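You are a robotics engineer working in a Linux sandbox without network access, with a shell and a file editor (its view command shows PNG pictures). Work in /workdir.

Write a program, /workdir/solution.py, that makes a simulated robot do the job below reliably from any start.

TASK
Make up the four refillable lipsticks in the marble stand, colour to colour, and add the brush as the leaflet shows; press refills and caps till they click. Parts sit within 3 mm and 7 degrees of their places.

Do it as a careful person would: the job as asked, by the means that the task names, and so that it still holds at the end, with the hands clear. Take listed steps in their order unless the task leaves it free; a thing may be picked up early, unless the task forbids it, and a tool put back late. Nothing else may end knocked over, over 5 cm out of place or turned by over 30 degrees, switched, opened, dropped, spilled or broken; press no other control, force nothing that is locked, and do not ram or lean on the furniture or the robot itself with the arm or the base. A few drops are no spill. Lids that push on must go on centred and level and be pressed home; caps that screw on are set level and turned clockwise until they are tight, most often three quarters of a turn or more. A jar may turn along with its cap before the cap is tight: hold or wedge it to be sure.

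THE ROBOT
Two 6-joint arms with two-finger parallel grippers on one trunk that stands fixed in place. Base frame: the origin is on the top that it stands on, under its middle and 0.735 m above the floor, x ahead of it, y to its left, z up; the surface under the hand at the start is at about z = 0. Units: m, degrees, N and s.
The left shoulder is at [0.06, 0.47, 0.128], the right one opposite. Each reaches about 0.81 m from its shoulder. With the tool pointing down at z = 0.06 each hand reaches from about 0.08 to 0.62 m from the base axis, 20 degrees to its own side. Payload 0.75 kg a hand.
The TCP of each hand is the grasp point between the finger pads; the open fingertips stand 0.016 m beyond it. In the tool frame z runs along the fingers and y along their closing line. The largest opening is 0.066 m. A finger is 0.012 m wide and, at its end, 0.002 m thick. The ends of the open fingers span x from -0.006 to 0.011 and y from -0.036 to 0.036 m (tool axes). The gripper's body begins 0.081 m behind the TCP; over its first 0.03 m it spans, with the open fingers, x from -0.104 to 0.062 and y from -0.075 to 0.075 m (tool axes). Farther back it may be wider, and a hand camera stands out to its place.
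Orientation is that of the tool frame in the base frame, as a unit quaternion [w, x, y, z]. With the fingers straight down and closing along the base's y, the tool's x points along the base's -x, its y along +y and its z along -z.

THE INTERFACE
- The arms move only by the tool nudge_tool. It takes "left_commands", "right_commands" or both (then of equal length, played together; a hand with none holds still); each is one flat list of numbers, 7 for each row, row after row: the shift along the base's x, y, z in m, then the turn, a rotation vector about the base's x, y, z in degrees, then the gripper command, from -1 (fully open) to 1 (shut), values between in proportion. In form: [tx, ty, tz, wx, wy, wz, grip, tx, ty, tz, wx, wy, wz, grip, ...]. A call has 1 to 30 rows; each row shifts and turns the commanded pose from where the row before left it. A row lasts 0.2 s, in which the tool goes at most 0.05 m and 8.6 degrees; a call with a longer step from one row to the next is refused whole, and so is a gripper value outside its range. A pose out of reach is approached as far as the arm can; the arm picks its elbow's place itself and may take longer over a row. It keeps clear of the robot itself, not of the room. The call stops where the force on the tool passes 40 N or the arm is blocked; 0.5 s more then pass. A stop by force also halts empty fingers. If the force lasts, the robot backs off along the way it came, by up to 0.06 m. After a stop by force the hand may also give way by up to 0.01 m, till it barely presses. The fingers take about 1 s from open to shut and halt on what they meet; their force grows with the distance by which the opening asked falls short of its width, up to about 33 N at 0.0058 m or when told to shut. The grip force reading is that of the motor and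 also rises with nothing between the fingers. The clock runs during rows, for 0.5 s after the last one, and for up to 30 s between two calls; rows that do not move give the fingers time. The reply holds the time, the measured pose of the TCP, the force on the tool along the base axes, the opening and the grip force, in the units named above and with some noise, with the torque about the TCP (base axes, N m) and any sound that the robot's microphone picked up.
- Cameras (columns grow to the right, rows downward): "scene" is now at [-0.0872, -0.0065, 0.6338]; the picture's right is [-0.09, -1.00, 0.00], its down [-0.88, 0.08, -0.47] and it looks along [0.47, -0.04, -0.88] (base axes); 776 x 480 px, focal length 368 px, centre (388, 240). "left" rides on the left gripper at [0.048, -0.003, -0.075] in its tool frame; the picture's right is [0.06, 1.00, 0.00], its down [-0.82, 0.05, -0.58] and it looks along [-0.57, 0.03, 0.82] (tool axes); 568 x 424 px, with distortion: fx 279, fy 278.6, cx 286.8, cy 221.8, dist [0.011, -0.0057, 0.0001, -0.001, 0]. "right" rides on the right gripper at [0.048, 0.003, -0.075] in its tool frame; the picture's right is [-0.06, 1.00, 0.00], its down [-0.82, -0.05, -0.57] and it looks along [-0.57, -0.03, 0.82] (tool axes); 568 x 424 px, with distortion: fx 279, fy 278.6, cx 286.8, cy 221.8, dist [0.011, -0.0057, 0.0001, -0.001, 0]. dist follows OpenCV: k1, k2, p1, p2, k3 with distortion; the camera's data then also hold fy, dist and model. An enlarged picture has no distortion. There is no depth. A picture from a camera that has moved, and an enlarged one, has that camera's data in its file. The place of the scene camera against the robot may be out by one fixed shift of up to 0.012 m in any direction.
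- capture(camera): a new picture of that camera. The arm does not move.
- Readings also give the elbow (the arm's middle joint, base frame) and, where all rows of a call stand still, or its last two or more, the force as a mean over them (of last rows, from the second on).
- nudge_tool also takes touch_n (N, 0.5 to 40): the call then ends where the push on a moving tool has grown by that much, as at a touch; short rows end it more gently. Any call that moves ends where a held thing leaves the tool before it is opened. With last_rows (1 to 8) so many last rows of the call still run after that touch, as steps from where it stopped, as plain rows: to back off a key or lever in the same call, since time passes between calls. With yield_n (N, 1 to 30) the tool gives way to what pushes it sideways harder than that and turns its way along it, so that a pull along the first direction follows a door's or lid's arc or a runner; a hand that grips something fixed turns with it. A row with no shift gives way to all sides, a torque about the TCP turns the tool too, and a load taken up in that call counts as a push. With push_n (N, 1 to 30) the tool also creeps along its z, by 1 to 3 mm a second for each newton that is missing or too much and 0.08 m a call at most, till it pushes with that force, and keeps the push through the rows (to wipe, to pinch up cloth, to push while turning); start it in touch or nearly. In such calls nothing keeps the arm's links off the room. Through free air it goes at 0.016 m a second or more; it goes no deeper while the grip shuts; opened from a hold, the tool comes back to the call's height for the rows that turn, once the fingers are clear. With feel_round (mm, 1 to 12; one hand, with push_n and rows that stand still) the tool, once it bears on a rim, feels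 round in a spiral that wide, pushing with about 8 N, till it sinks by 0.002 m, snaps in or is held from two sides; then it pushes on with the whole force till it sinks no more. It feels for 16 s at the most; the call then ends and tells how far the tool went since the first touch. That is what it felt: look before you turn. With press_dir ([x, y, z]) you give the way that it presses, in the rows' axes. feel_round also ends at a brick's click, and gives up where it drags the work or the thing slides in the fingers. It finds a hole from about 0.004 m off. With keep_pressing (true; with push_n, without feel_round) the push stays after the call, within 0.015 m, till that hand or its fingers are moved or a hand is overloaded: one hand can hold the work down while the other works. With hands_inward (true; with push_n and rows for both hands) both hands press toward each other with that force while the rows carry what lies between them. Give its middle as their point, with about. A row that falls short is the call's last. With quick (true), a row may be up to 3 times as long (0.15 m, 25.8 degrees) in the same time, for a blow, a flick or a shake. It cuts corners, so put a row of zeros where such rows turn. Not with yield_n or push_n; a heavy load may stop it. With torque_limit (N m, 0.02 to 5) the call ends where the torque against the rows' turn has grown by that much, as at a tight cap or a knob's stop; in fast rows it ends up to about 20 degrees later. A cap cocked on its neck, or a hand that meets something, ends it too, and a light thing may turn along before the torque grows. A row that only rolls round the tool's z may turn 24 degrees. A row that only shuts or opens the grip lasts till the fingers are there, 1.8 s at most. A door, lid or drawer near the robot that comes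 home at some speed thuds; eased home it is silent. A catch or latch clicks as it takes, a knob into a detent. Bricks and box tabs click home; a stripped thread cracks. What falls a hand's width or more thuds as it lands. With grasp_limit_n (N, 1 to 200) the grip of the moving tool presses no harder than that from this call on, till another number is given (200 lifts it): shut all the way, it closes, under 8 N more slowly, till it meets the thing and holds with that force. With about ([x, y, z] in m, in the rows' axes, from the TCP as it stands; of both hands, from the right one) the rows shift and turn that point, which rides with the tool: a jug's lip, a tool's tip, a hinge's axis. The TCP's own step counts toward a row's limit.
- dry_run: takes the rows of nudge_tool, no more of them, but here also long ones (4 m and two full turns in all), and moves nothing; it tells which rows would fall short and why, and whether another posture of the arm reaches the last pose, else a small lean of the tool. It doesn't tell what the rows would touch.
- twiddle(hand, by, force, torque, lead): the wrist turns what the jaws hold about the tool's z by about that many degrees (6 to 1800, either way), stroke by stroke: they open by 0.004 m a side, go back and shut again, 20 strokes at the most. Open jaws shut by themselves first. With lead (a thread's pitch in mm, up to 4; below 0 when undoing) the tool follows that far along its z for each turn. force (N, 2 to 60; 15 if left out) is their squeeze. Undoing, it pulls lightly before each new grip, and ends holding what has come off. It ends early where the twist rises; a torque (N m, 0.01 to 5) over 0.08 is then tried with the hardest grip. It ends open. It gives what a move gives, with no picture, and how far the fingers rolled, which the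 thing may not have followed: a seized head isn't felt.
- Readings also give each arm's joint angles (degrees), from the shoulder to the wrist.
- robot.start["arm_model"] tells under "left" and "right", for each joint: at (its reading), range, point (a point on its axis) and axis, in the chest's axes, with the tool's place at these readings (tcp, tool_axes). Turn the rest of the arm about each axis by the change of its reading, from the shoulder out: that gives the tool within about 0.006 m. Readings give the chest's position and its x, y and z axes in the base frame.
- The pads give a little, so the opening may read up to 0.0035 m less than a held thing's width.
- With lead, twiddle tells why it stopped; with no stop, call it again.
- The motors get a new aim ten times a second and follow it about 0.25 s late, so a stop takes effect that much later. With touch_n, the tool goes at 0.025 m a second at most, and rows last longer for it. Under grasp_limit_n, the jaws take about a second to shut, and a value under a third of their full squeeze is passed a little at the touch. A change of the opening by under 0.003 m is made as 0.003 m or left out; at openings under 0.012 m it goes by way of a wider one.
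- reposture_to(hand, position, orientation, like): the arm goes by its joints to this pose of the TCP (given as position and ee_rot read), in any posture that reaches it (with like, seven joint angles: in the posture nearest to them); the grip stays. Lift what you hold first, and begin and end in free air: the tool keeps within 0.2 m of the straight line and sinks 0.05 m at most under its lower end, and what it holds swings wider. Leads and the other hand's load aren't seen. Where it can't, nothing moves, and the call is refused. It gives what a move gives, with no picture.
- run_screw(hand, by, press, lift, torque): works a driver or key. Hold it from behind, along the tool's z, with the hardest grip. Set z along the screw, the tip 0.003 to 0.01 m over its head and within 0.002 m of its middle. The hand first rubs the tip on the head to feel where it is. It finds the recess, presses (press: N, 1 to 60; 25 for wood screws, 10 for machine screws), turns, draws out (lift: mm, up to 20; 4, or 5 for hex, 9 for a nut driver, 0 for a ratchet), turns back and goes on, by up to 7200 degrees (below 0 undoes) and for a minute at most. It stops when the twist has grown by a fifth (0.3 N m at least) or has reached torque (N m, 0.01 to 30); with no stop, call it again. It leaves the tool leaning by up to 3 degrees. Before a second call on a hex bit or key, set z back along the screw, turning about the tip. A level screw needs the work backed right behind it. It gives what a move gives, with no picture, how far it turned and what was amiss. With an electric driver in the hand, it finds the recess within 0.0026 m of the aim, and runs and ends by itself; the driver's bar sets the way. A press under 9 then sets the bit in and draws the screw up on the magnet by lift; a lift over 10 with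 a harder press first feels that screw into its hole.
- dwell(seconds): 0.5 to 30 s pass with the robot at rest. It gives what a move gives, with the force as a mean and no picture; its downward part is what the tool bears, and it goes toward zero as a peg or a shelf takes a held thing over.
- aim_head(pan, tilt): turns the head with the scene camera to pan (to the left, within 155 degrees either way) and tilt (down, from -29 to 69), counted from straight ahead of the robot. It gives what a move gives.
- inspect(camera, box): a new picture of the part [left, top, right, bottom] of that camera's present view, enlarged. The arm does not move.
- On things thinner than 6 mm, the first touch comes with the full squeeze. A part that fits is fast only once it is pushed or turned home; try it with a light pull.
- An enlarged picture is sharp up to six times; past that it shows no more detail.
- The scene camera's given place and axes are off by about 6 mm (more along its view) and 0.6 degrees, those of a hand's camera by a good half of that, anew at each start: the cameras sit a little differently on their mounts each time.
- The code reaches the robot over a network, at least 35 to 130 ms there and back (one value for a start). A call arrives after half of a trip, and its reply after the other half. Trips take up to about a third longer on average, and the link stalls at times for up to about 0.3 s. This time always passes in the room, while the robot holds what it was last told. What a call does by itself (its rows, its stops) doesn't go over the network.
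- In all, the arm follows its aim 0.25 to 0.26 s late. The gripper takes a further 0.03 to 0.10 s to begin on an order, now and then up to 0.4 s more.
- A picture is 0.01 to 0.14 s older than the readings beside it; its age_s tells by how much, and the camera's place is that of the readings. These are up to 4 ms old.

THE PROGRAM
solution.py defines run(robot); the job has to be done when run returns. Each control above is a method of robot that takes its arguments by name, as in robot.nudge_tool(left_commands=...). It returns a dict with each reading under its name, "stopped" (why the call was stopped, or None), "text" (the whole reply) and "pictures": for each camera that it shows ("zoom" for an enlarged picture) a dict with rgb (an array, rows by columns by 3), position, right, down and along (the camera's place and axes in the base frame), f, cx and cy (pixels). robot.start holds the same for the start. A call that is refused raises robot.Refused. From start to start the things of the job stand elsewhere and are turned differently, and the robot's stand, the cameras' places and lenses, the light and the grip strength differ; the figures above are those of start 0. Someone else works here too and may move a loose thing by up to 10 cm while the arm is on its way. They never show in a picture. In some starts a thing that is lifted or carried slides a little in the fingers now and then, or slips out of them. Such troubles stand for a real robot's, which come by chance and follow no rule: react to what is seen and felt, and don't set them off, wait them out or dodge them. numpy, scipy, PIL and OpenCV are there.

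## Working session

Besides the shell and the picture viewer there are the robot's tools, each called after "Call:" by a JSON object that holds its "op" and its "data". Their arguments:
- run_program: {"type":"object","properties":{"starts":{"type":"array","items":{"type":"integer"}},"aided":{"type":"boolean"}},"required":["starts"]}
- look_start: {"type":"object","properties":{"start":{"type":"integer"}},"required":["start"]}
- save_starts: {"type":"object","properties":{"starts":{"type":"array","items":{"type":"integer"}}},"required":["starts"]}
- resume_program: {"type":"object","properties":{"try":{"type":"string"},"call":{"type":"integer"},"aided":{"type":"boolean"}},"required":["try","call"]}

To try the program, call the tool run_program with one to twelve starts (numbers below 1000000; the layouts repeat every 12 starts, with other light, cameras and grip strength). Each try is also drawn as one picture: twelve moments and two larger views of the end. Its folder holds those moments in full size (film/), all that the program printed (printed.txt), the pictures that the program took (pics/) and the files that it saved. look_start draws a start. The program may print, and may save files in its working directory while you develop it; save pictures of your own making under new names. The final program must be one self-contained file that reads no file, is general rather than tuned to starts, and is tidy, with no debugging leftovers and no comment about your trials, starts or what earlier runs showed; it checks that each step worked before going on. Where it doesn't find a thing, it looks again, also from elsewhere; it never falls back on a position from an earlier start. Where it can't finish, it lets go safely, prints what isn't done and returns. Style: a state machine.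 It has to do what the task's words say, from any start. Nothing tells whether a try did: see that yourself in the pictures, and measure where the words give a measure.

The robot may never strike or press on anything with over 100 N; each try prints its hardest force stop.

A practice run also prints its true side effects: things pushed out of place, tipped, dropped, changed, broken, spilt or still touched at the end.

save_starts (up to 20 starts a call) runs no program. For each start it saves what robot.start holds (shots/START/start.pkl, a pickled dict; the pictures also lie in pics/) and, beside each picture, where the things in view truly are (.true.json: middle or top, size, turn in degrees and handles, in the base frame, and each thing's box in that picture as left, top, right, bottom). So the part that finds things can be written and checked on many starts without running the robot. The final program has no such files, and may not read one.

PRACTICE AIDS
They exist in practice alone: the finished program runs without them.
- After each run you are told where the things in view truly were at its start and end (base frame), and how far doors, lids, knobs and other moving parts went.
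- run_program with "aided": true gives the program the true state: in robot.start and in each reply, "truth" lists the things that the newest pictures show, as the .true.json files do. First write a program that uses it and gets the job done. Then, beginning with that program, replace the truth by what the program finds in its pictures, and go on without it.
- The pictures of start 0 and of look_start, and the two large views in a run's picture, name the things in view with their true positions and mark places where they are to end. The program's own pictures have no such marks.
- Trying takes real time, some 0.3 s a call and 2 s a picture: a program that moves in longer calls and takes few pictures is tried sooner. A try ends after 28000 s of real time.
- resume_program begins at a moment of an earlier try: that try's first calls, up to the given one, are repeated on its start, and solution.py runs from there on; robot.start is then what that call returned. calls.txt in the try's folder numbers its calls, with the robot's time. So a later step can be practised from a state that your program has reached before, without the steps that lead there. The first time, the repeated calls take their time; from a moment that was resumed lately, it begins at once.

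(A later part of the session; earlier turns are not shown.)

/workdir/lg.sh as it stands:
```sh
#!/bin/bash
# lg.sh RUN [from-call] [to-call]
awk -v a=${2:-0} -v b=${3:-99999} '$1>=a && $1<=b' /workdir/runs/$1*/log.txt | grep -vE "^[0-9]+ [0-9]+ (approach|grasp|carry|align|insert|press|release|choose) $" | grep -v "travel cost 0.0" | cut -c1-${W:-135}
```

View /workdir/runs/019_start5/film.png

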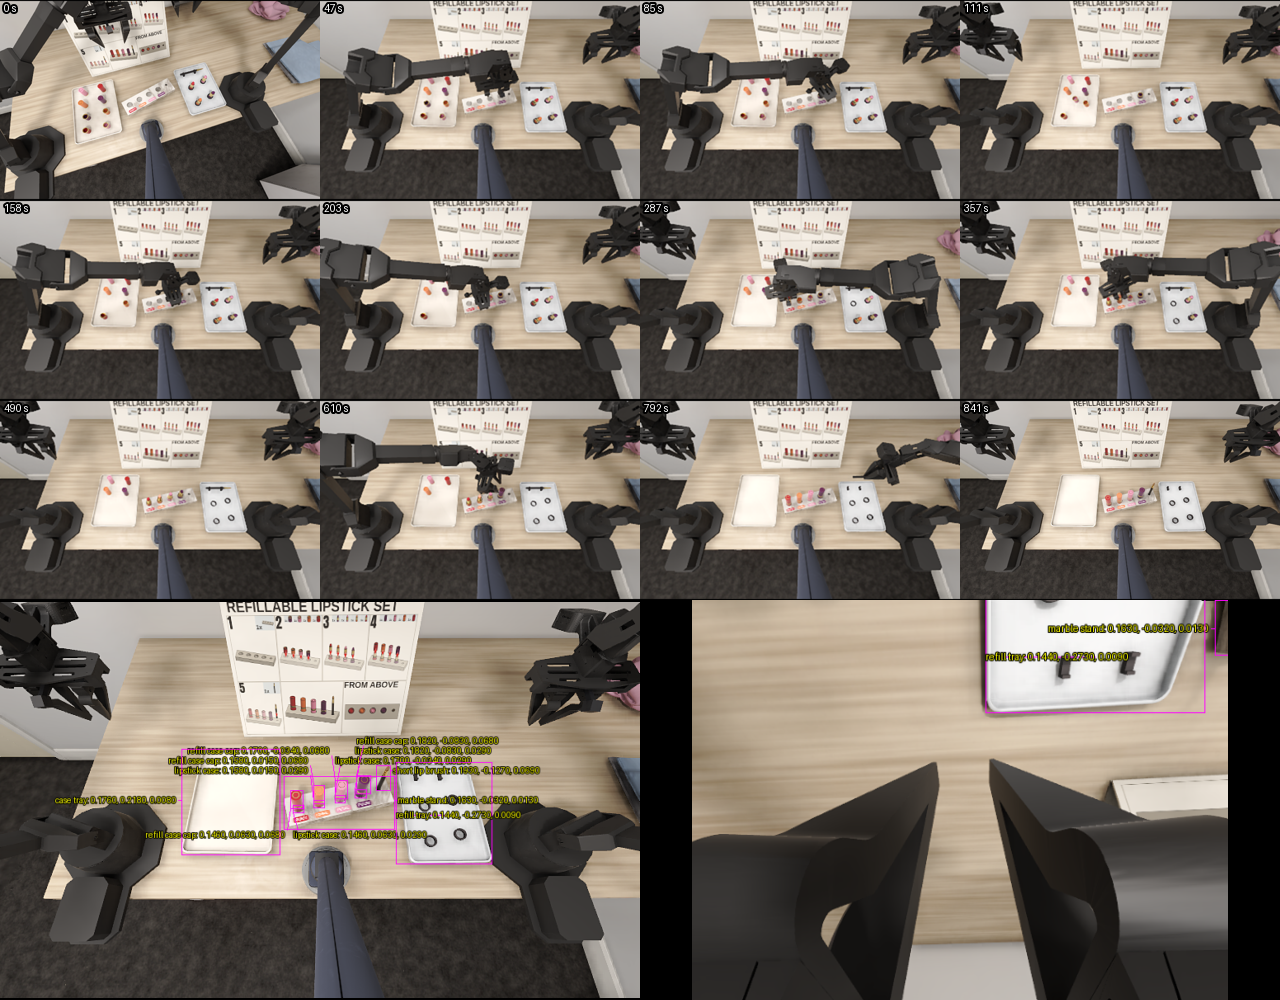

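```bash
cd /workdir && F='grep -vE "(same|off |corrected|aim $|lower $|check .* cap)"'; ./lg.sh 019_start4 474 489 | eval $F; ./lg.sh 019_start8 474 489 | eval $F;  echo; ./lg.sh 019_start6 457 525 | eval $F | cut -c1-100; echo;  ./lg.sh 019_start7 440 457 | eval $F| cut -c1-100
```

```text
474 693 stand 0.99
474 693 plan brush cost 2.62 right lean 55
480 707 part 0.78 [4.8 4.6 -4.4 -2.3 0.1 0.3]
482 710 part 0.77 [0.3 3.1 -2.8 -1.1 0.1 -0.3]
484 713 at [1.9 2.6 3.1 0.6 -0.0 -0.1]
485 715 shut 8.5 33.6
488 718 held 0.81 [-3.7 0.6 -3.0 -0.4 0.6 -0.6]
488 718 use cost 0.11 True
474 682 stand 1.00
474 682 plan brush cost 2.48 right lean 55
480 696 part 0.76 [1.2 5.1 -4.5 -1.1 -0.0 -0.4]
482 698 part 0.77 [0.3 1.2 -2.9 -1.3 -0.0 -0.4]
484 702 at [1.9 1.6 3.1 0.7 -0.2 -0.5]
485 704 shut 8.4 32.8
488 707 held 0.79 [-4.7 0.5 -3.3 -0.4 -0.1 -0.5]
488 707 use cost 0.10 True

457 646 stand 0.98
457 646 plan brush cost 2.44 right lean 55
463 662 part 0.74 [5.6 4.9 -2.5 -1.5 0.1 -0.0]
465 664 part 0.76 [-0.4 -1.8 -1.6 -2.0 0.1 -0.1]
467 667 at [0.7 0.3 0.4 0.0 0.1 -0.6]
468 669 shut 8.6 23.7
471 672 held 0.83 [3.7 -1.1 1.8 0.4 3.9 0.5]
471 672 use cost 0.10 True
473 680 over [100.0 -11.1 129.0 -58.8 57.8 -82.1]
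474 680 held 0.68 [0.0 -0.0 -0.0 -0.0 0.0 0.0]
474 680 stand 0.83
474 680 foot [0.5 -1.4 83.0] [-1.3 -0.4 84.8] tilt 1.0
477 685 held 0.76 [0.0 -0.0 -0.0 0.0 0.0 0.0]
477 685 stand 0.95
477 685 foot [0.0 0.3 6.9] [-1.1 0.4 6.4] tilt 0.3
481 692 push [0.6 0.7 1.6] [1.3 0.4 1.9] 0.6 lag 0.0 False
482 693 push [0.7 1.0 -0.2] [0.3 -0.2 3.4] 2.1 lag 1.6 False
483 694 push [1.3 1.9 -0.5] [0.0 0.6 6.4] 5.1 lag 4.8 False
484 695 push [1.9 2.6 -0.3] [-0.2 -0.4 9.4] 8.1 lag 8.3 False
485 696 push [3.0 1.9 -0.7] [1.1 -0.9 16.3] 15.0 lag 11.3 False
485 696 BLOCKED 
485 696 back_out 
487 700 withdraw 
490 702 held 0.81 [-4.0 0.3 -5.9 0.1 -5.1 0.1]
490 702 use cost 0.23 True
491 705 over [96.5 -17.7 138.7 -71.8 43.0 -81.4]
492 705 held 0.83 [0.0 -0.0 -0.0 0.0 0.0 -0.0]
492 705 stand 0.86
492 705 foot [-0.5 -0.5 85.6] [0.3 -0.8 84.9] tilt 0.5
495 709 held 0.64 [0.0 -0.0 -0.0 0.0 -0.0 0.0]
495 709 stand 0.99
495 709 foot [0.3 -0.4 6.1] [-1.3 -0.5 5.4] tilt 0.0
498 713 push [1.1 -0.0 2.8] [-1.1 0.7 2.7] 0.7 lag 0.8 False
502 717 push [1.5 -0.7 0.7] [0.5 -0.5 0.7] 0.0 lag 0.0 False
508 723 push [-0.1 2.1 2.7] [-0.3 0.1 2.8] 2.1 lag 0.7 False
511 726 push [-0.0 1.4 2.6] [0.5 -0.1 1.2] 0.5 lag 0.6 False
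513 728 push [0.8 -0.5 2.5] [0.9 0.4 1.9] 1.2 lag 0.5 False
514 729 push [0.8 -0.9 -1.8] [-0.9 -0.1 1.3] 0.6 lag 0.0 False
515 731 push [0.4 -0.2 -4.9] [-0.6 1.4 2.1] 1.4 lag 0.4 False
516 732 push [0.7 -0.5 -10.4] [-0.2 2.1 2.1] 1.4 lag 0.9 False
517 733 push [0.8 -0.8 -17.2] [0.0 2.0 2.0] 1.3 lag 0.2 False
518 734 push [0.9 -0.7 -20.1] [-0.9 1.0 2.3] 1.6 lag 0.3 False
519 735 push [1.3 -0.1 -21.0] [-0.3 -0.3 6.2] 5.5 lag 2.3 False
519 735 pressed brush 5.5 False
520 737 ease [0.8 0.3 -21.0] [-0.5 0.3 1.5]
523 740 stand 0.99
523 740 check brush 0.90 [4.2 4.0 -1.9 1.3 -1.6 -0.0]
523 740 inspect 

440 620 held 0.90 [3.3 -0.9 0.2 0.2 3.1 0.3]
440 620 use cost 0.07 True
443 630 over [107.1 -8.5 126.4 -59.8 61.9 -79.9]
444 630 held 0.61 [0.0 0.0 -0.0 0.0 -0.0 0.0]
444 630 stand 0.91
444 630 foot [2.4 -1.5 84.9] [0.3 0.0 87.5] tilt 1.0
447 634 held 0.72 [0.0 0.0 -0.0 -0.0 0.0 -0.0]
447 634 stand 0.99
447 634 foot [-1.4 -0.1 6.7] [-1.8 -0.3 6.0] tilt 0.5
449 637 push [1.2 -0.4 2.6] [-0.4 -0.4 1.9] 0.0 lag 0.6 False
452 640 push [-0.5 0.4 1.9] [-1.8 0.6 2.0] 0.1 lag 0.0 False
453 641 push [0.2 1.6 0.3] [-2.7 1.3 5.4] 3.5 lag 1.9 False
454 642 push [1.7 3.1 0.2] [-0.2 -0.5 10.0] 8.1 lag 5.1 False
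455 643 push [3.6 3.7 -0.4] [-0.6 0.9 13.5] 11.6 lag 7.9 False
455 643 BLOCKED 
455 643 back_out 
457 647 withdraw 
```

```bash
cd /workdir && F='grep -vE "(same|off |corrected|aim $|lower $)"'; ./lg.sh 019_start4 303 320 | eval $F; echo; ./lg.sh 019_start5 42 57 | eval $F; echo; ./lg.sh 019_start5 309 390 | eval $F | cut -c1-110; echo;  ./lg.sh 019_start8 54 72 | eval $F
```

```text
303 449 stand 0.91
303 449 check plum refill 0.67 [-0.0 0.1 0.5 0.1 -0.0 -0.0]
303 449 plan plum cap cost 0.66 left lean 14
309 467 part 0.00 [-0.8 -24.4 4.3 -0.0 -0.0 -0.0]
309 467 survey 
316 474 overview [95.1 -23.8 34.4 -88.9]
316 474 found plum cap 0.80 [171.6 236.4 27.1] [-0.0 0.0 1.0] True
316 474 examine 
319 483 resting plum cap 0.87 [171.5 236.0 27.1] [0.0 -0.0 1.0] [-0.1 -0.4 -0.1]
319 483 plan plum cap cost 0.69 left lean 14

42 85 stand 0.88
42 85 check plum case 0.66 [0.2 0.1 0.1 0.7 1.0 -0.0]
42 85 plan petal case cost 0.31 left lean 0
47 97 part 0.00 [-23.1 -4.3 1.1 0.0 0.0 0.0]
47 97 survey 
53 104 overview [156.5 -44.4 37.6 -75.8]
53 104 found petal case 0.71 [161.7 209.2 18.8] [-0.0 0.0 1.0] True
53 104 examine 
56 114 resting petal case 0.79 [160.8 208.5 16.5] [0.0 -0.0 1.0] [-0.9 -0.7 -2.3]
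56 114 plan petal case cost 0.31 left lean 0

309 474 stand 0.88
309 474 check plum refill 0.59 [0.7 -0.3 -0.0 0.0 0.2 -0.0]
309 474 plan plum cap cost 0.59 left lean 14
315 494 part 0.65 [-0.8 -0.4 -0.0 1.0 0.4 0.9]
317 496 part 0.37 [-0.2 0.3 0.6 0.9 0.4 0.7]
317 496 survey 
324 502 overview [156.4 -44.5 37.7 -75.8]
324 502 found plum cap 0.71 [199.0 164.8 26.9] [-0.0 0.0 1.0] True
324 502 examine 
327 510 resting plum cap 0.83 [198.3 164.5 26.6] [-0.0 -0.0 1.0] [-0.7 -0.2 -0.3]
327 510 plan plum cap cost 0.59 left lean 14
331 522 part 0.69 [0.8 -0.3 -0.3 0.5 -0.5 -0.0]
333 524 part 0.45 [-0.0 0.4 0.4 0.6 -0.4 0.0]
336 529 at [-0.2 0.0 0.3 -0.1 -0.1 0.5]
337 531 shut 22.7 27.0
340 534 held 0.95 [0.4 0.1 -0.5 -0.1 0.3 0.0]
340 534 use cost 0.44 True
341 537 over [73.6 38.8 51.5 12.2 80.5 -49.2]
342 537 held 0.93 [0.0 0.0 0.0 -0.0 0.0 -0.0]
342 537 stand 0.86
342 537 foot [0.3 0.9 64.8] [0.2 1.8 64.6] tilt 1.3
344 540 push [0.8 -1.2 57.0] [2.6 -9.8 1.6] 3.8 lag 1.2 False
346 543 push [-1.8 1.6 44.9] [0.1 -1.7 1.0] 3.2 lag 0.0 False
348 545 push [1.6 -0.4 47.5] [0.2 -1.1 2.3] 4.5 lag 0.5 False
353 550 push [0.8 -0.3 47.6] [3.0 -9.7 0.6] 2.8 lag 0.6 False
354 552 push [0.7 -0.3 47.8] [1.7 -5.4 -0.4] 1.8 lag 2.1 False
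355 553 push [0.1 0.8 45.2] [2.3 -9.6 1.1] 3.3 lag 1.0 False
356 554 push [0.1 0.2 44.3] [2.2 -9.2 0.1] 2.3 lag 3.6 False
357 555 push [-0.5 2.1 41.9] [0.7 -2.5 0.4] 2.6 lag 4.7 False
358 556 push [-0.3 1.5 41.8] [3.5 -8.2 0.9] 3.1 lag 8.1 False
359 558 push [-1.5 2.2 42.0] [2.6 -8.0 3.6] 5.8 lag 11.6 False
360 559 push [-2.1 5.8 42.8] [-0.6 2.5 1.8] 4.0 lag 15.1 False
361 560 push [-2.3 5.7 42.7] [0.7 0.6 3.4] 5.6 lag 18.5 False
362 562 push [-2.3 6.2 42.8] [2.3 -2.7 5.9] 8.1 lag 22.0 False
363 563 push [-1.7 7.2 42.9] [1.9 -3.9 7.4] 9.6 lag 25.5 False
363 563 BLOCKED 
363 563 feel 
365 ! stopped in row 3 (left hand): it sank and bears again, or is held from two sides; the commanded pose is 
365 570 felt [-0.3 -10.8 44.4] [-0.5 3.7 1.8]
365 570 back_out 
367 574 withdraw 
370 577 held 0.92 [7.3 -0.6 -4.4 1.4 18.5 -0.6]
370 577 use cost 0.39 True
371 580 over [71.8 24.0 78.9 21.8 49.9 -45.2]
372 580 held 0.92 [-0.0 0.0 0.0 0.0 0.0 -0.0]
372 580 stand 0.91
372 580 foot [0.2 0.6 78.6] [-0.2 0.4 77.9] tilt 0.3
375 583 held 0.92 [-0.0 0.0 0.0 0.0 0.0 -0.0]
375 583 stand 0.89
375 583 foot [0.1 -0.3 63.2] [0.3 -0.2 63.9] tilt 0.3
376 585 push [1.3 -0.6 58.3] [0.2 -1.9 1.9] 1.8 lag 1.4 False
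377 586 push [0.5 2.1 48.8] [-1.4 3.8 0.3] 0.2 lag 0.0 False
381 590 push [-1.1 0.2 44.8] [0.0 -0.1 3.0] 2.9 lag 0.0 False
382 592 push [-1.1 -0.0 42.8] [0.9 0.3 4.5] 4.4 lag 1.5 False
383 593 push [-1.0 -1.2 42.4] [2.4 -1.7 5.9] 5.8 lag 4.6 False
384 594 push [-1.3 -1.0 42.1] [0.9 -0.3 8.2] 8.1 lag 7.8 False
385 596 push [-1.3 -1.0 41.9] [1.0 -0.7 9.9] 9.8 lag 11.1 False
385 596 BLOCKED 
385 596 feel 
387 ! stopped in row 3 (left hand): it sank and bears again, or is held from two sides; the commanded pose is 
387 601 felt [-0.6 -2.8 18.0] [-0.4 1.9 2.0]
387 601 pressed plum cap 1.9 True
388 603 ease [-0.8 -2.7 18.1] [-0.6 2.7 0.8]

54 90 stand 0.94
54 90 check plum case 0.71 [0.2 0.3 -0.7 0.6 -0.3 0.0]
54 90 plan petal case cost 0.33 left lean 0
59 104 part 0.67 [-1.7 -1.9 -1.1 1.4 -1.3 0.2]
61 106 part 0.00 [-5.1 8.9 -0.5 0.0 0.0 0.0]
61 106 survey 
68 115 overview [168.7 -38.5 41.6 -104.3]
68 115 found petal case 0.68 [70.1 283.0 18.9] [-0.0 0.0 1.0] True
68 115 examine 
71 127 resting petal case 0.75 [68.8 282.0 16.7] [-0.0 -0.0 1.0] [-1.3 -1.0 -2.2]
71 127 plan petal case cost 0.35 left lean 0
```

```bash
cd /workdir; ls; wc -l src/*.py solution.py; cat build.sh; ls runs | tail -20
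```

```text
__pycache__
al.py
an1.py
an2.py
an3.py
an4.py
an5.py
an6.py
an7.py
an8.py
an9.py
ba.py
base0.py
bl.py
br.py
br2.py
br3.py
br4.py
br5.py
build.sh
cal1.py
cal2.py
cal3.py
ck.py
dev.py
e.py
e2.py
ed.py
fr.py
fr2.py
hid.pkl
hs.py
hs2.py
jo.py
kf.py
kin0.py
lg.sh
mont.py
mv.py
pics
plot.py
rc.py
runs
sh2.py
shots
show.py
solution.py
src
st.py
standfits.pkl
start0
sv.py
t.py
t2.py
tb.py
tr.py
v
vis0.py
   214 src/arm.py
    46 src/devlog.py
   154 src/find.py
   100 src/geom.py
   533 src/job.py
   122 src/plan.py
   188 src/shapes.py
   133 src/table.py
   268 src/vision.py
     7 src/x_brush.py
     7 src/x_case.py
    34 src/x_fine.py
  1758 solution.py
  3564 total
#!/bin/bash
# dev build: modules + given experiment files
cd /workdir; cat src/geom.py src/shapes.py src/vision.py src/find.py src/arm.py src/plan.py src/table.py src/job.py "$@" > solution.py; python3 -m py_compile solution.py
015_start5
016_start1
016_start2
016_start4
016_start5
016_start6
016_start7
017_start1
018_start0
018_start1
018_start3
018_start9
019_start1
019_start2
019_start4
019_start5
019_start6
019_start7
019_start8
019_start9
```

```bash
cd /workdir; cat src/job.py
```

```text
# ---------------------------------------------------------------- the job

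class Job:
    """A state machine: each state is a method that returns the next one, or None at the end."""

    most_tries, most_entries, most_upsets = 9, 7, 20
    hardest_press = 33

    def __init__(self, robot):
        self.robot = robot
        self.table = Table([Hand(robot, name) for name in ("left", "right")])
        self.hand = self.part = None                          # the hand at work, and the part that it works on
        self.grip = self.held = None                          # the tool in the part's frame as planned; the part in the tool's
        self.target = self.facing = None                      # the part's next pose, and the tool's orientation for that
        self.idle = 0.0                                       # the force reading with nothing touched
        self.surveys = self.upsets = self.entries = self.inspections = 0
        self.felt = False

    def run(self):
        state = self.prepare
        while state:
            log(self, state.__name__)  #DEV
            try:
                state = state()
            except (Upset, self.robot.Refused) as upset:
                log(self, 'UPSET', upset)  #DEV
                print(f"{state.__name__}: {upset}")
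                self.upsets += 1
                state = self.recover if self.upsets < self.most_upsets + 3 else None
        self.report()

    def report(self):
        parts = self.table.parts
        left = [part.name for part in parts if not part.done]
        silent = [part.name for part in parts if part.done and part.kind.clicks and not part.clicked]
        if left:
            print("Not done: " + ", ".join(left))
        if silent:
            print("In place and pressed, but no click was heard: " + ", ".join(silent))
        if not left and not silent:
            print("All four lipsticks are made up and the brush is in place.")

    # ------------------------------------------------------------ moving

    def load(self):
        return None if self.held is None else apply(self.held, self.part.shape.hull)

    def travel(self, goal):
        """Rise over everything, and cross to above the goal by the roomiest way."""
        hand = self.hand
        up, over = self.table.raised(hand.tool, self.load()), self.table.raised(goal, self.load())
        if up[2, 3] > hand.tool[2, 3] + 3 * MM:
            hand.move(up)
        solids, best = self.table.solids(), (np.inf, None)
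        for bow in (0 * X, 0.04 * X, 0.04 * Z, -0.04 * X, 0.08 * X, 0.06 * (X + Z)):
            path = hand.path(over, bow=bow)
            cost = max(crowding(hand.chain.forward(q)[0], hand.gap, solids)
                       + shortfall(q[2], 20 * DEG, 35 * DEG) for q in path) + norm(bow)
            best = cheapest([best, (cost, path)])
            if cost < 0.15:
                break
        log(self, 'travel', 'cost %.2f' % best[0], bow)  #DEV
        hand.follow(best[1])

    def park(self):
        """Take the working hand to its side of the table, out of every camera's way."""
        if self.hand:
            self.travel(pose(DOWN, [0.24, 0.4 * np.sign(self.hand.chain.points[0, 1]), 0.22]))

    def take_up(self, hand):
        if hand is not self.hand:
            self.park()
            self.hand = hand

    def goal(self, height):
        """The tool's pose that holds the part upright over its socket, with its foot at this height."""
        R = swing(self.facing @ self.held[:3, 2], Z) @ self.facing
        return pose(R, self.part.place(self.table.stand, height)[:3, 3] - R @ self.held[:3, 3])

    def foot(self):
        """The held part's foot, from the middle of its socket."""
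        return apply(self.hand.tool, self.held[:3, 3]) - self.part.place(self.table.stand, 0)[:3, 3]

    def push(self, depth):
        """Ask the hand down by this much. Returns the force that it then meets."""
        hand = self.hand
        hand.sink(depth)
        self.idle = min(self.idle, hand.force[2])
        log(self, 'push', self.foot() / MM, hand.force, '%.1f' % (hand.force[2] - self.idle), 'lag %.1f' % (hand.lag / MM), hand.clicked)  #DEV
        return hand.force[2] - self.idle

    def let_go(self):
        self.hand.open(self.part.width + 10 * MM)
        self.held = None
        self.hand.move(self.hand.tool @ shift(-40 * MM * Z), stride=10 * MM)

    # ------------------------------------------------------------ looking

    def look(self, around=None, reach=None):
        """A picture from the working hand's camera: all of it, or the part within this reach of a place."""
        hand, box = self.hand, np.array([0, 0, 568, 424])
        if around is not None:
            middle = apply(inv(hand.camera), around)
            half = np.clip(reach * hand.lens.f / middle[2] / 212, 0.2, 1) * box[2:] / 2
            centre = np.clip(hand.lens.project(middle), half, box[2:] - half)
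            box = np.r_[centre - half, centre + half]
        view = hand.look([int(v) for v in box])
        view.hide(apply(hand.mount, hull) for hull in Fingers(hand.gap + 2 * MM).hulls)
        return view

    def see_stand(self, view):
        """Correct the hand's readings by the stand, or the stand's place if that has changed. Tells if it was found."""
        hand, table, fingers = self.hand, self.table, view.hidden
        view.hide(table.blockers(hand, hand.tool, hand.gap + 2 * MM, self.load()))
        T, score = find_stand(view, inv(hand.camera) @ table.stand, 40 * MM, 0.7 if hand.calibrated else 5)
        log(self, 'stand', '%.2f' % score, view=view, T=T)  #DEV
        view.hidden = fingers
        if score < 0.35:
            return False
        seen, near = hand.camera @ T, apply(inv(table.stand), hand.tool[:3, 3]) * [1, 1, 0]
        if hand.calibrated and (norm((apply(seen, near) - apply(table.stand, near))[:2]) > 15 * MM
                                or angle(seen[:3, 0] * [1, 1, 0], table.stand[:3, 0]) > 7 * DEG):
            log(self, 'STAND MOVED', twist(seen, table.stand) / U)  #DEV
            table.move_stand(seen)
        log(self, 'off', twist(table.stand @ inv(T) @ hand.mount, hand.tool) / U)  #DEV
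        hand.locate(table.stand @ inv(T))
        return True

    def see_held(self, view, measured=False):
        """Measure how the part sits in the fingers, where it may have slid or swung. A hold that was measured before
        is kept unless another fits clearly better: a socket's rim can pass for the foot. Tells if the part was found."""
        hand, shape = self.hand, self.part.shape
        before = hand.mount @ self.held
        share, T = find_held(view, shape, hand.mount, before)
        if measured:
            kept = view.fit(shape, before, (3, 2.5), trust(0.15, 0.1))[1]
            log(self, 'same', '%.2f %.2f' % (kept, share), twist(inv(hand.mount) @ T, self.held) / U)  #DEV
            if kept > max(share - (0.25 if self.part.is_brush else 0.12), 0.5):
                share, T = kept, before
        log(self, 'held', '%.2f' % share, twist(inv(hand.mount) @ T, self.held) / U, view=view, T=T)  #DEV
        if share > 0.4:
            self.held = inv(hand.mount) @ T
        return share > 0.4

    def see_seated(self, view, camera, part):
        """Whether the part stands in its seat."""
        ground, home = view.ground, part.place(self.table.stand)
        view.ground = inv(camera) @ part.place(self.table.stand, 0 if part.below is None else KINDS["refill"].mouths[0])
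        score, P = refine(view, camera, part.shape, home, 1.5, 3)
        miss = apply(P, part.shape.middle) - apply(home, part.shape.middle)
        log(self, 'check', part.name, '%.2f' % score, twist(P, home) / U, view=view, T=inv(camera) @ P)  #DEV
        view.ground = ground
        return (score > 0.45 and norm(miss[:2]) < 2.5 * MM + 0.03 * part.shape.length and miss[2] < 4 * MM
                and angle(P[:3, 2], Z) < 7 * DEG)

    def see_loose(self, view, radius):
        """Follow the part to where the hand's camera shows it. Tells if it is there, and no other of its colour."""
        part, camera = self.part, self.hand.camera
        score, P = sight(view, camera, part.shape, part.guesses(), radius, 5)
        log(self, 'part', '%.2f' % score, twist(P, part.pose) / U, view=view, T=inv(camera) @ P)  #DEV
        rivals = [other.shape for other in self.table.parts if other.marker == part.marker and other is not part
                  and not other.seated and score < 0.6 and part.tilt < 5 * DEG]
        if score < 0.4 or any(sight(view, camera, shape, [P], 15 * MM, 5)[0] > score + 0.12 for shape in rivals):
            return False
        part.shift_to(P)
        return True

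    def stranger_near(self, view, camera):
        """Whether a part that wasn't there before stands close to the wanted one."""
        self.table.erase(view, camera, 9 * MM, also=range(4))
        near = [norm((place - self.part.middle)[:2]) for colour in range(4) for place in spots_of(view, camera, colour, 90)]
        if min(near + [1]) < 0.08: log(self, 'strangers', np.array(near) / MM)  #DEV
        return min(near + [1]) < 55 * MM

    def overview(self, attempt):
        """The table as the head's camera sees it, with that camera's pose corrected by the stand; None without it."""
        self.park()
        pan, tilt = ((0, 67), (12, 60), (-12, 69), (35, 62), (-35, 62))[attempt]
        self.robot.aim_head(pan=pan, tilt=tilt)
        picture = stitch([self.robot.inspect(camera="scene", box=[left, top, left + 323, top + 200])["pictures"]["zoom"]
                          for top in (40, 238) for left in (66, 387)])
        view = View(picture)
        stand = spot_stand(view, view.given)
        log(self, 'overview', stand is not None and np.r_[stand[:3, 3] / MM, heading(stand[:3, 0]) / DEG])  #DEV
        if stand is None:
            return None, None
        self.table.move_stand(stand)
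        return View(picture, marble_white(view, inv(view.given) @ stand)), shift((STAND.height - stand[2, 3]) * Z) @ view.given

    def seek(self, view, camera, as_laid_out):
        """Look for the missing parts wherever colours are left over, either resting as they were laid out or in any
        way. The best fits go first."""
        table, found = self.table, []
        table.erase(view, camera, 1.5 * MM)
        for part in table.parts:
            for place in spots_of(view, camera, part.marker) if part.pose is None else []:
                if table.is_free(place):
                    floor = STAND.height if table.on_stand(place) else RESTS if as_laid_out and part.is_brush else FLOOR
                    ways = [np.eye(4)] if as_laid_out and not part.is_brush else attitudes(part.shape)
                    score, P = sight(view, camera, part.shape, laid(camera, part.shape, place, floor, ways),
                                     0.35 * part.shape.length + 10 * MM, 1)
                    found.append((score * 0.6 ** sum(norm((place - empty)[:2]) < 0.03 for empty in part.empty_places), P, part))
        for score, P, part in sorted(found, key=lambda fit: -fit[0]):
            if (score > (0.45 if as_laid_out else 0.2) and part.pose is None
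                    and table.is_free(apply(P, part.shape.middle), 0.7 * part.shape.radius)):
                part.pose, part.unsure = levelled(P), self.surveys > 0 or not as_laid_out
                log(self, 'found', part.name, '%.2f' % score, part.middle / MM, P[:3, 2], as_laid_out)  #DEV

    # ------------------------------------------------------------ states

    def prepare(self):
        """Draw both hands back to their sides, and measure where their fingers are in their cameras."""
        for hand in self.table.hands:
            self.hand = hand
            hand.move(pose(DOWN, [0.22, hand.tool[1, 3], 0.24]))
            self.park()
            for turn in (0, 30, -30, 60):
                if turn:
                    hand.move(pose(rot(Z * turn * DEG) @ DOWN, hand.tool[:3, 3]))
                mount, share = find_fingers(hand.look((130, 100, 430, 324)), hand.mount, hand.gap)
                log(self, 'fingers', '%.2f' % share, twist(mount, hand.mount) / U)  #DEV
                if share > 0.7:
                    hand.mount = mount
                    break
        return self.survey

    def survey(self):
        """Find the stand, the leaflet and every loose part with the head's camera."""
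        table = self.table
        unchecked = [part for part in table.placed() if not part.seated and not part.unsure]
        for attempt in range(5):
            view, camera = self.overview(attempt)
            if view is None:
                continue
            if table.easel is None:
                table.easel = spot_easel(view, camera)
            while unchecked:
                part = unchecked.pop()
                score, P = sight(view, camera, part.shape, part.guesses(), 15 * MM, 1)
                part.shift_to(P)
                if score < 0.45:
                    part.pose = None
                    log(self, 'gone', part.name, '%.2f' % score)  #DEV
            self.seek(view, camera, True)
            if self.surveys > 0 or attempt > 0:
                self.seek(view, camera, False)
            if len(table.placed()) == len(table.parts) or self.part and self.part.pose is not None:
                break
        self.surveys += 1
        return self.finish if table.stand is None else self.choose

    def choose(self):
        """Take the next part of the leaflet's order, and plan which hand takes it, and how."""
        ready = [part for part in self.table.parts if not part.done and part.tries < self.most_tries
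                 and (part.below is None or part.below.done)]
        if not ready:
            return self.inspect
        part = self.part = ready[0]
        if part.pose is None:
            part.tries += 2
            return self.survey
        if part.unsure:
            hand, self.target = self.table.best_lookout(part)
        else:
            part.tries += 1
            cost, hand, self.grip = self.table.best_grip(part)
            log(self, 'plan', part.name, 'cost %.2f' % cost, hand and hand.name, hand and 'lean %.0f' % (angle(self.grip[:3, 2], -Z) / DEG))  #DEV
            if cost > 25:
                part.unsure, part.tries = True, part.tries + 1
                return self.choose
        self.take_up(hand)
        return self.calibrate if not hand.calibrated else self.examine if part.unsure else self.approach

    def calibrate(self):
        """Show the stand to the hand's camera, which tells where the hand truly is."""
        hand, stand = self.hand, self.table.stand
        self.travel(pose(rot(Z * np.pi / 2) @ stand[:3, :3] @ DOWN, stand[:3, 3] + 0.1 * Z))
        view = self.look()
        if not self.see_stand(view):
            self.part.tries += 1
            return self.survey
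        hand.white, hand.calibrated = marble_white(view, inv(hand.camera) @ stand), True
        return self.examine if self.part.unsure else self.approach

    def examine(self):
        """Look down on the part with the hand's camera, to learn how it rests."""
        hand, part, table = self.hand, self.part, self.table
        on_stand, shape = table.on_stand(part.middle), part.shape
        hand.open(hand.widest)
        self.travel(self.target)
        if on_stand:
            self.see_stand(self.look())
        view = self.look(part.middle, 0.5 * shape.length + 30 * MM)
        part.unsure, part.seated = False, on_stand and self.see_seated(view, hand.camera, part)
        if part.seated:
            part.seat(table.stand)
            return self.choose
        if on_stand:
            view.ground = inv(hand.camera) @ table.stand
        guesses = laid(hand.camera, shape, part.middle, STAND.height if on_stand else FLOOR, attitudes(shape))
        score, P = sight(view, hand.camera, shape, guesses, 25 * MM, 6)
        log(self, 'resting', part.name, '%.2f' % score, apply(P, shape.middle) / MM, P[:3, 2], (apply(P, shape.middle) - part.middle) / MM, view=view, T=inv(hand.camera) @ P)  #DEV
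        if score < 0.6 or on_stand:
            score, P = likeliest([(score + 0.06, P), discern(view, hand.camera, shape, part.middle)])
            log(self, 'examined', part.name, '%.2f' % score, apply(P, shape.middle) / MM, P[:3, 2], (apply(P, shape.middle) - part.middle) / MM, view=view, T=inv(hand.camera) @ P)  #DEV
        if score < 0.45:
            part.empty_places.append(part.middle)
            part.pose, part.tries = None, part.tries + 1
            return self.survey
        part.pose, part.clicked, part.presses = levelled(P), False, 0
        return self.choose

    def approach(self):
        """Close in on the part along the fingers, looking twice on the way."""
        hand, part = self.hand, self.part
        hand.open(part.width + 18 * MM)
        self.travel(part.pose @ self.grip @ FAR)
        for back, radius in ((FAR, 22 * MM), (NEAR, 7 * MM)):
            hand.move(part.pose @ self.grip @ back, stride=15 * MM)
            view, before = self.look(), part.pose
            if not (self.see_stand(view) if part.seated else self.see_loose(view, radius)):
                part.pose, part.unsure = (before, True) if part.seated else (None, False)
                return self.survey
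            if back is FAR and part.tries == 1:
                found, part.pose = part.pose, before
                if self.stranger_near(view, shift(before[:3, 3] - found[:3, 3]) @ hand.camera):
                    return self.survey
                part.pose = found
        return self.grasp

    def grasp(self):
        """Put the fingers round the part, shut them, and feel that it is between them."""
        hand, part = self.hand, self.part
        goal = part.pose @ self.grip
        part.bad_grips.append(goal)
        hand.move(goal @ shift(-3 * MM * Z), stride=6 * MM)
        if hand.settle(goal, 1.5 * MM, 4) > 6 * MM:
            raise Upset("the fingers don't get round the part")
        log(self, 'at', twist(hand.tool, goal) / U)  #DEV
        self.idle, held = hand.force[2], inv(hand.tool) @ part.pose
        hand.shut()
        log(self, 'shut', '%.1f' % (hand.gap / MM), hand.reply[hand.name + '_gripper_force'])  #DEV
        if not -4 * MM < hand.gap - part.width < 2 * MM:
            raise Upset("the part is not between the fingers")
        part.bad_grips.pop()
        held = pose(swing(held[:3, 2], held[:3, 2] * [1, 0, 1]) @ held[:3, :3], held[:3, 3] * [1, 0, 1])
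        self.held, hand.least_gap = held @ spun(heading(held[1, :3]) / DEG - 90), part.shape.radius
        hand.clicked, self.entries = False, 0
        return self.press if part.seated else self.carry

    def carry(self):
        """Lift the part, see how it is held, and take it over its socket, or to bare table if that hold won't do."""
        hand, part = self.hand, self.part
        part.pose, part.seated = None, False
        hand.move(shift(12 * MM * Z) @ hand.tool, stride=6 * MM)
        hand.move(self.table.raised(hand.tool, self.load()))
        self.see_held(self.look())
        cost, self.target, home = self.table.best_use(hand, part, self.held)
        self.facing = (self.target @ inv(self.held))[:3, :3]
        log(self, 'use', 'cost %.2f' % cost, home)  #DEV
        if not home:
            return self.set_down
        self.travel(self.goal(part.kind.mouths[0] + 20 * MM))
        log(self, 'over', hand.q / DEG)  #DEV
        return self.align

    def align(self):
        """Bring the part's foot just over its seat, till a picture of both shows it there."""
        hand, mouth = self.hand, self.part.kind.mouths[0]
        for _ in range(6):
            view, before = self.look(), self.foot()
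            if not (self.see_held(view, measured=True) and self.see_stand(view)):
                return self.reconsider
            foot, tilt = self.foot(), angle(hand.tool[:3, :3] @ self.held[:3, 2], Z)
            log(self, 'foot', before / MM, foot / MM, 'tilt %.1f' % (tilt / DEG))  #DEV
            if norm(foot[:2]) < 3 * MM and foot[2] < mouth + 11 * MM and tilt < 2 * DEG:
                return self.aim
            if norm(foot[:2]) > 20 * MM or tilt > 7 * DEG:
                break
            hand.move(self.goal(mouth + 10 * MM), stride=10 * MM)
            hand.settle(self.goal(mouth + 7 * MM), 1.5 * MM, 2)
        return self.withdraw

    def aim(self):
        """Creep down to the seat's mouth, correcting sideways whenever the foot strays from over it."""
        hand, mouth, sinking = self.hand, self.part.kind.mouths[-1], False
        self.idle, self.felt = hand.force[2], False
        for step in range(24):
            foot = self.foot()
            above = foot[2] - mouth
            if norm(foot[:2]) > (0.9 + 0.03 * step + 0.06 * max(above / MM - 5, 0)) * MM and above > -MM:
                hand.correct(self.goal(max(foot[2] - 3 * MM, mouth + 4 * MM)))
                log(self, 'corrected', self.foot() / MM)  #DEV
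                sinking = False
            elif sinking and above < 2.5 * MM:
                break
            else:
                sinking = True
                if self.push(np.clip(above - 2 * MM, 1.5 * MM, 7 * MM)) > 8 and hand.lag > 3 * MM and above > 6 * MM:
                    return self.back_out
        return self.lower

    def lower(self):
        """Let the part down into its seat in short steps."""
        hand, kind = self.hand, self.part.kind
        for _ in range(20):
            left = self.foot()[2] - kind.home
            if left < 4 * MM or hand.clicked:
                return self.press
            inside = self.foot()[2] < kind.mouths[-1] - 4 * MM
            if self.push(np.clip(left - 2 * MM, 3 * MM, (6 if inside else 3.5) * MM)) > 9:
                break
        if self.foot()[2] < (kind.mouths[-1] + kind.home) / 2:
            return self.press
        log(self, 'BLOCKED')  #DEV
        return self.back_out if self.felt or self.part.is_brush else self.feel

    def feel(self):
        """The foot bears on a rim: feel round for the opening."""
        hand, height = self.hand, self.foot()[2]
        hand.ease()
        hand.feel_round(9)
        self.felt = True
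        log(self, 'felt', self.foot() / MM, hand.force)  #DEV
        return self.lower if self.foot()[2] < height - 1.5 * MM else self.back_out

    def back_out(self):
        """Draw the part out of its seat's mouth."""
        self.hand.ease()
        self.hand.move(shift((self.part.kind.mouths[0] + 10 * MM - self.foot()[2]) * Z) @ self.hand.tool, stride=5 * MM)
        return self.withdraw

    def withdraw(self):
        """Begin again from well above the stand, or lay the part aside in the end."""
        self.entries += 1
        return self.carry if self.entries < self.most_entries and self.upsets < self.most_upsets else self.lay_aside

    def reconsider(self):
        """The stand or the part wasn't made out: find the stand again with the head's camera, and come back."""
        self.overview(self.entries % 5)
        return self.withdraw

    def press(self):
        """Press a refill or cap till it clicks; set a case or the brush on the bottom of its hole."""
        hand, part = self.hand, self.part
        force = hand.force[2] - self.idle
        for _ in range(24):
            if (hand.clicked or force > (self.hardest_press if part.kind.clicks else 5) or hand.force[2] > 35
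                    or self.foot()[2] < part.kind.home - 8 * MM):
                break
            force = self.push((3 if force < 25 else 2) * MM)
        log(self, 'pressed', part.name, '%.1f' % force, hand.clicked)  #DEV
        hand.ease()
        log(self, 'ease', self.foot() / MM, hand.force)  #DEV
        if part.below is not None and force < 5 and not hand.clicked:
            part.below.done, part.below.unsure = False, True
            return self.lay_aside
        return self.release

    def release(self):
        """Let go, draw back, and see that the part stands in its place."""
        hand, part = self.hand, self.part
        part.presses, part.clicked = part.presses + 1, hand.clicked
        part.seat(self.table.stand)
        self.let_go()
        view = self.look()
        self.see_stand(view)
        if not self.see_seated(view, hand.camera, part) and not part.clicked:
            part.done, part.unsure = False, True
        return self.choose

    def lay_aside(self):
        """Plan to put the part down on bare table, so as to take it up afresh."""
        part, table = self.part, self.table
        self.hand.move(table.raised(self.hand.tool, self.load()), stride=10 * MM)
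        poses = [shift(spot) @ spun(spin) @ way for spot in apply(table.stand, SPARE) for spin in range(0, 360, 30)
                 for way in resting(part.shape, not part.is_brush)]
        self.target = table.best_drops(self.hand, part, self.held, poses)[0][1]
        part.pose, part.seated, part.tries = None, False, part.tries + 1
        return self.set_down

    def set_down(self):
        """Lower the part onto the table till it bears on it, and let go."""
        hand, part = self.hand, self.part
        self.travel(self.target @ inv(self.held))
        self.see_held(self.look())
        goal = shift(10 * MM * Z) @ self.target @ inv(self.held)
        hand.move(goal, stride=15 * MM)
        hand.settle(goal, 3 * MM, 2)
        self.idle = hand.force[2]
        for _ in range(12):
            if self.push(3 * MM) > 4 and hand.lag > 3 * MM:
                break
        hand.ease()
        part.pose, part.unsure = self.target, True
        self.let_go()
        return self.choose

    def recover(self):
        """After a bump or a slip: go on with the part if it is still held, else rise and look for it."""
        hand, part = self.hand, self.part
        if part is None:
            return self.prepare
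        if self.held is not None and hand.gap > hand.least_gap:
            return self.release if hand.clicked or part.seated else self.withdraw
        if self.held is not None:
            part.pose, part.seated, part.done = None, False, False
        self.held, hand.least_gap = None, -np.inf
        if hand.grip > 0.99 and hand.gap > MM:
            hand.open(hand.gap + 10 * MM)
        hand.move(hand.tool @ shift(-30 * MM * Z), stride=10 * MM)
        part.unsure = not part.done
        return self.survey if self.upsets < self.most_upsets else self.finish

    def inspect(self):
        """See from the head that the caps and the brush stand in their places; go back to any that doesn't."""
        self.inspections += 1
        view, camera = self.overview(self.inspections - 1)
        doubtful = [part for part in self.table.parts[8:] if part.done and not (view and self.see_seated(view, camera, part))]
        if not doubtful or self.inspections > 2:
            return self.finish
        for part in doubtful:
            part.done, part.unsure = False, True
        return self.choose

    def finish(self):
        self.park()


def run(robot):
    Job(robot).run()
```

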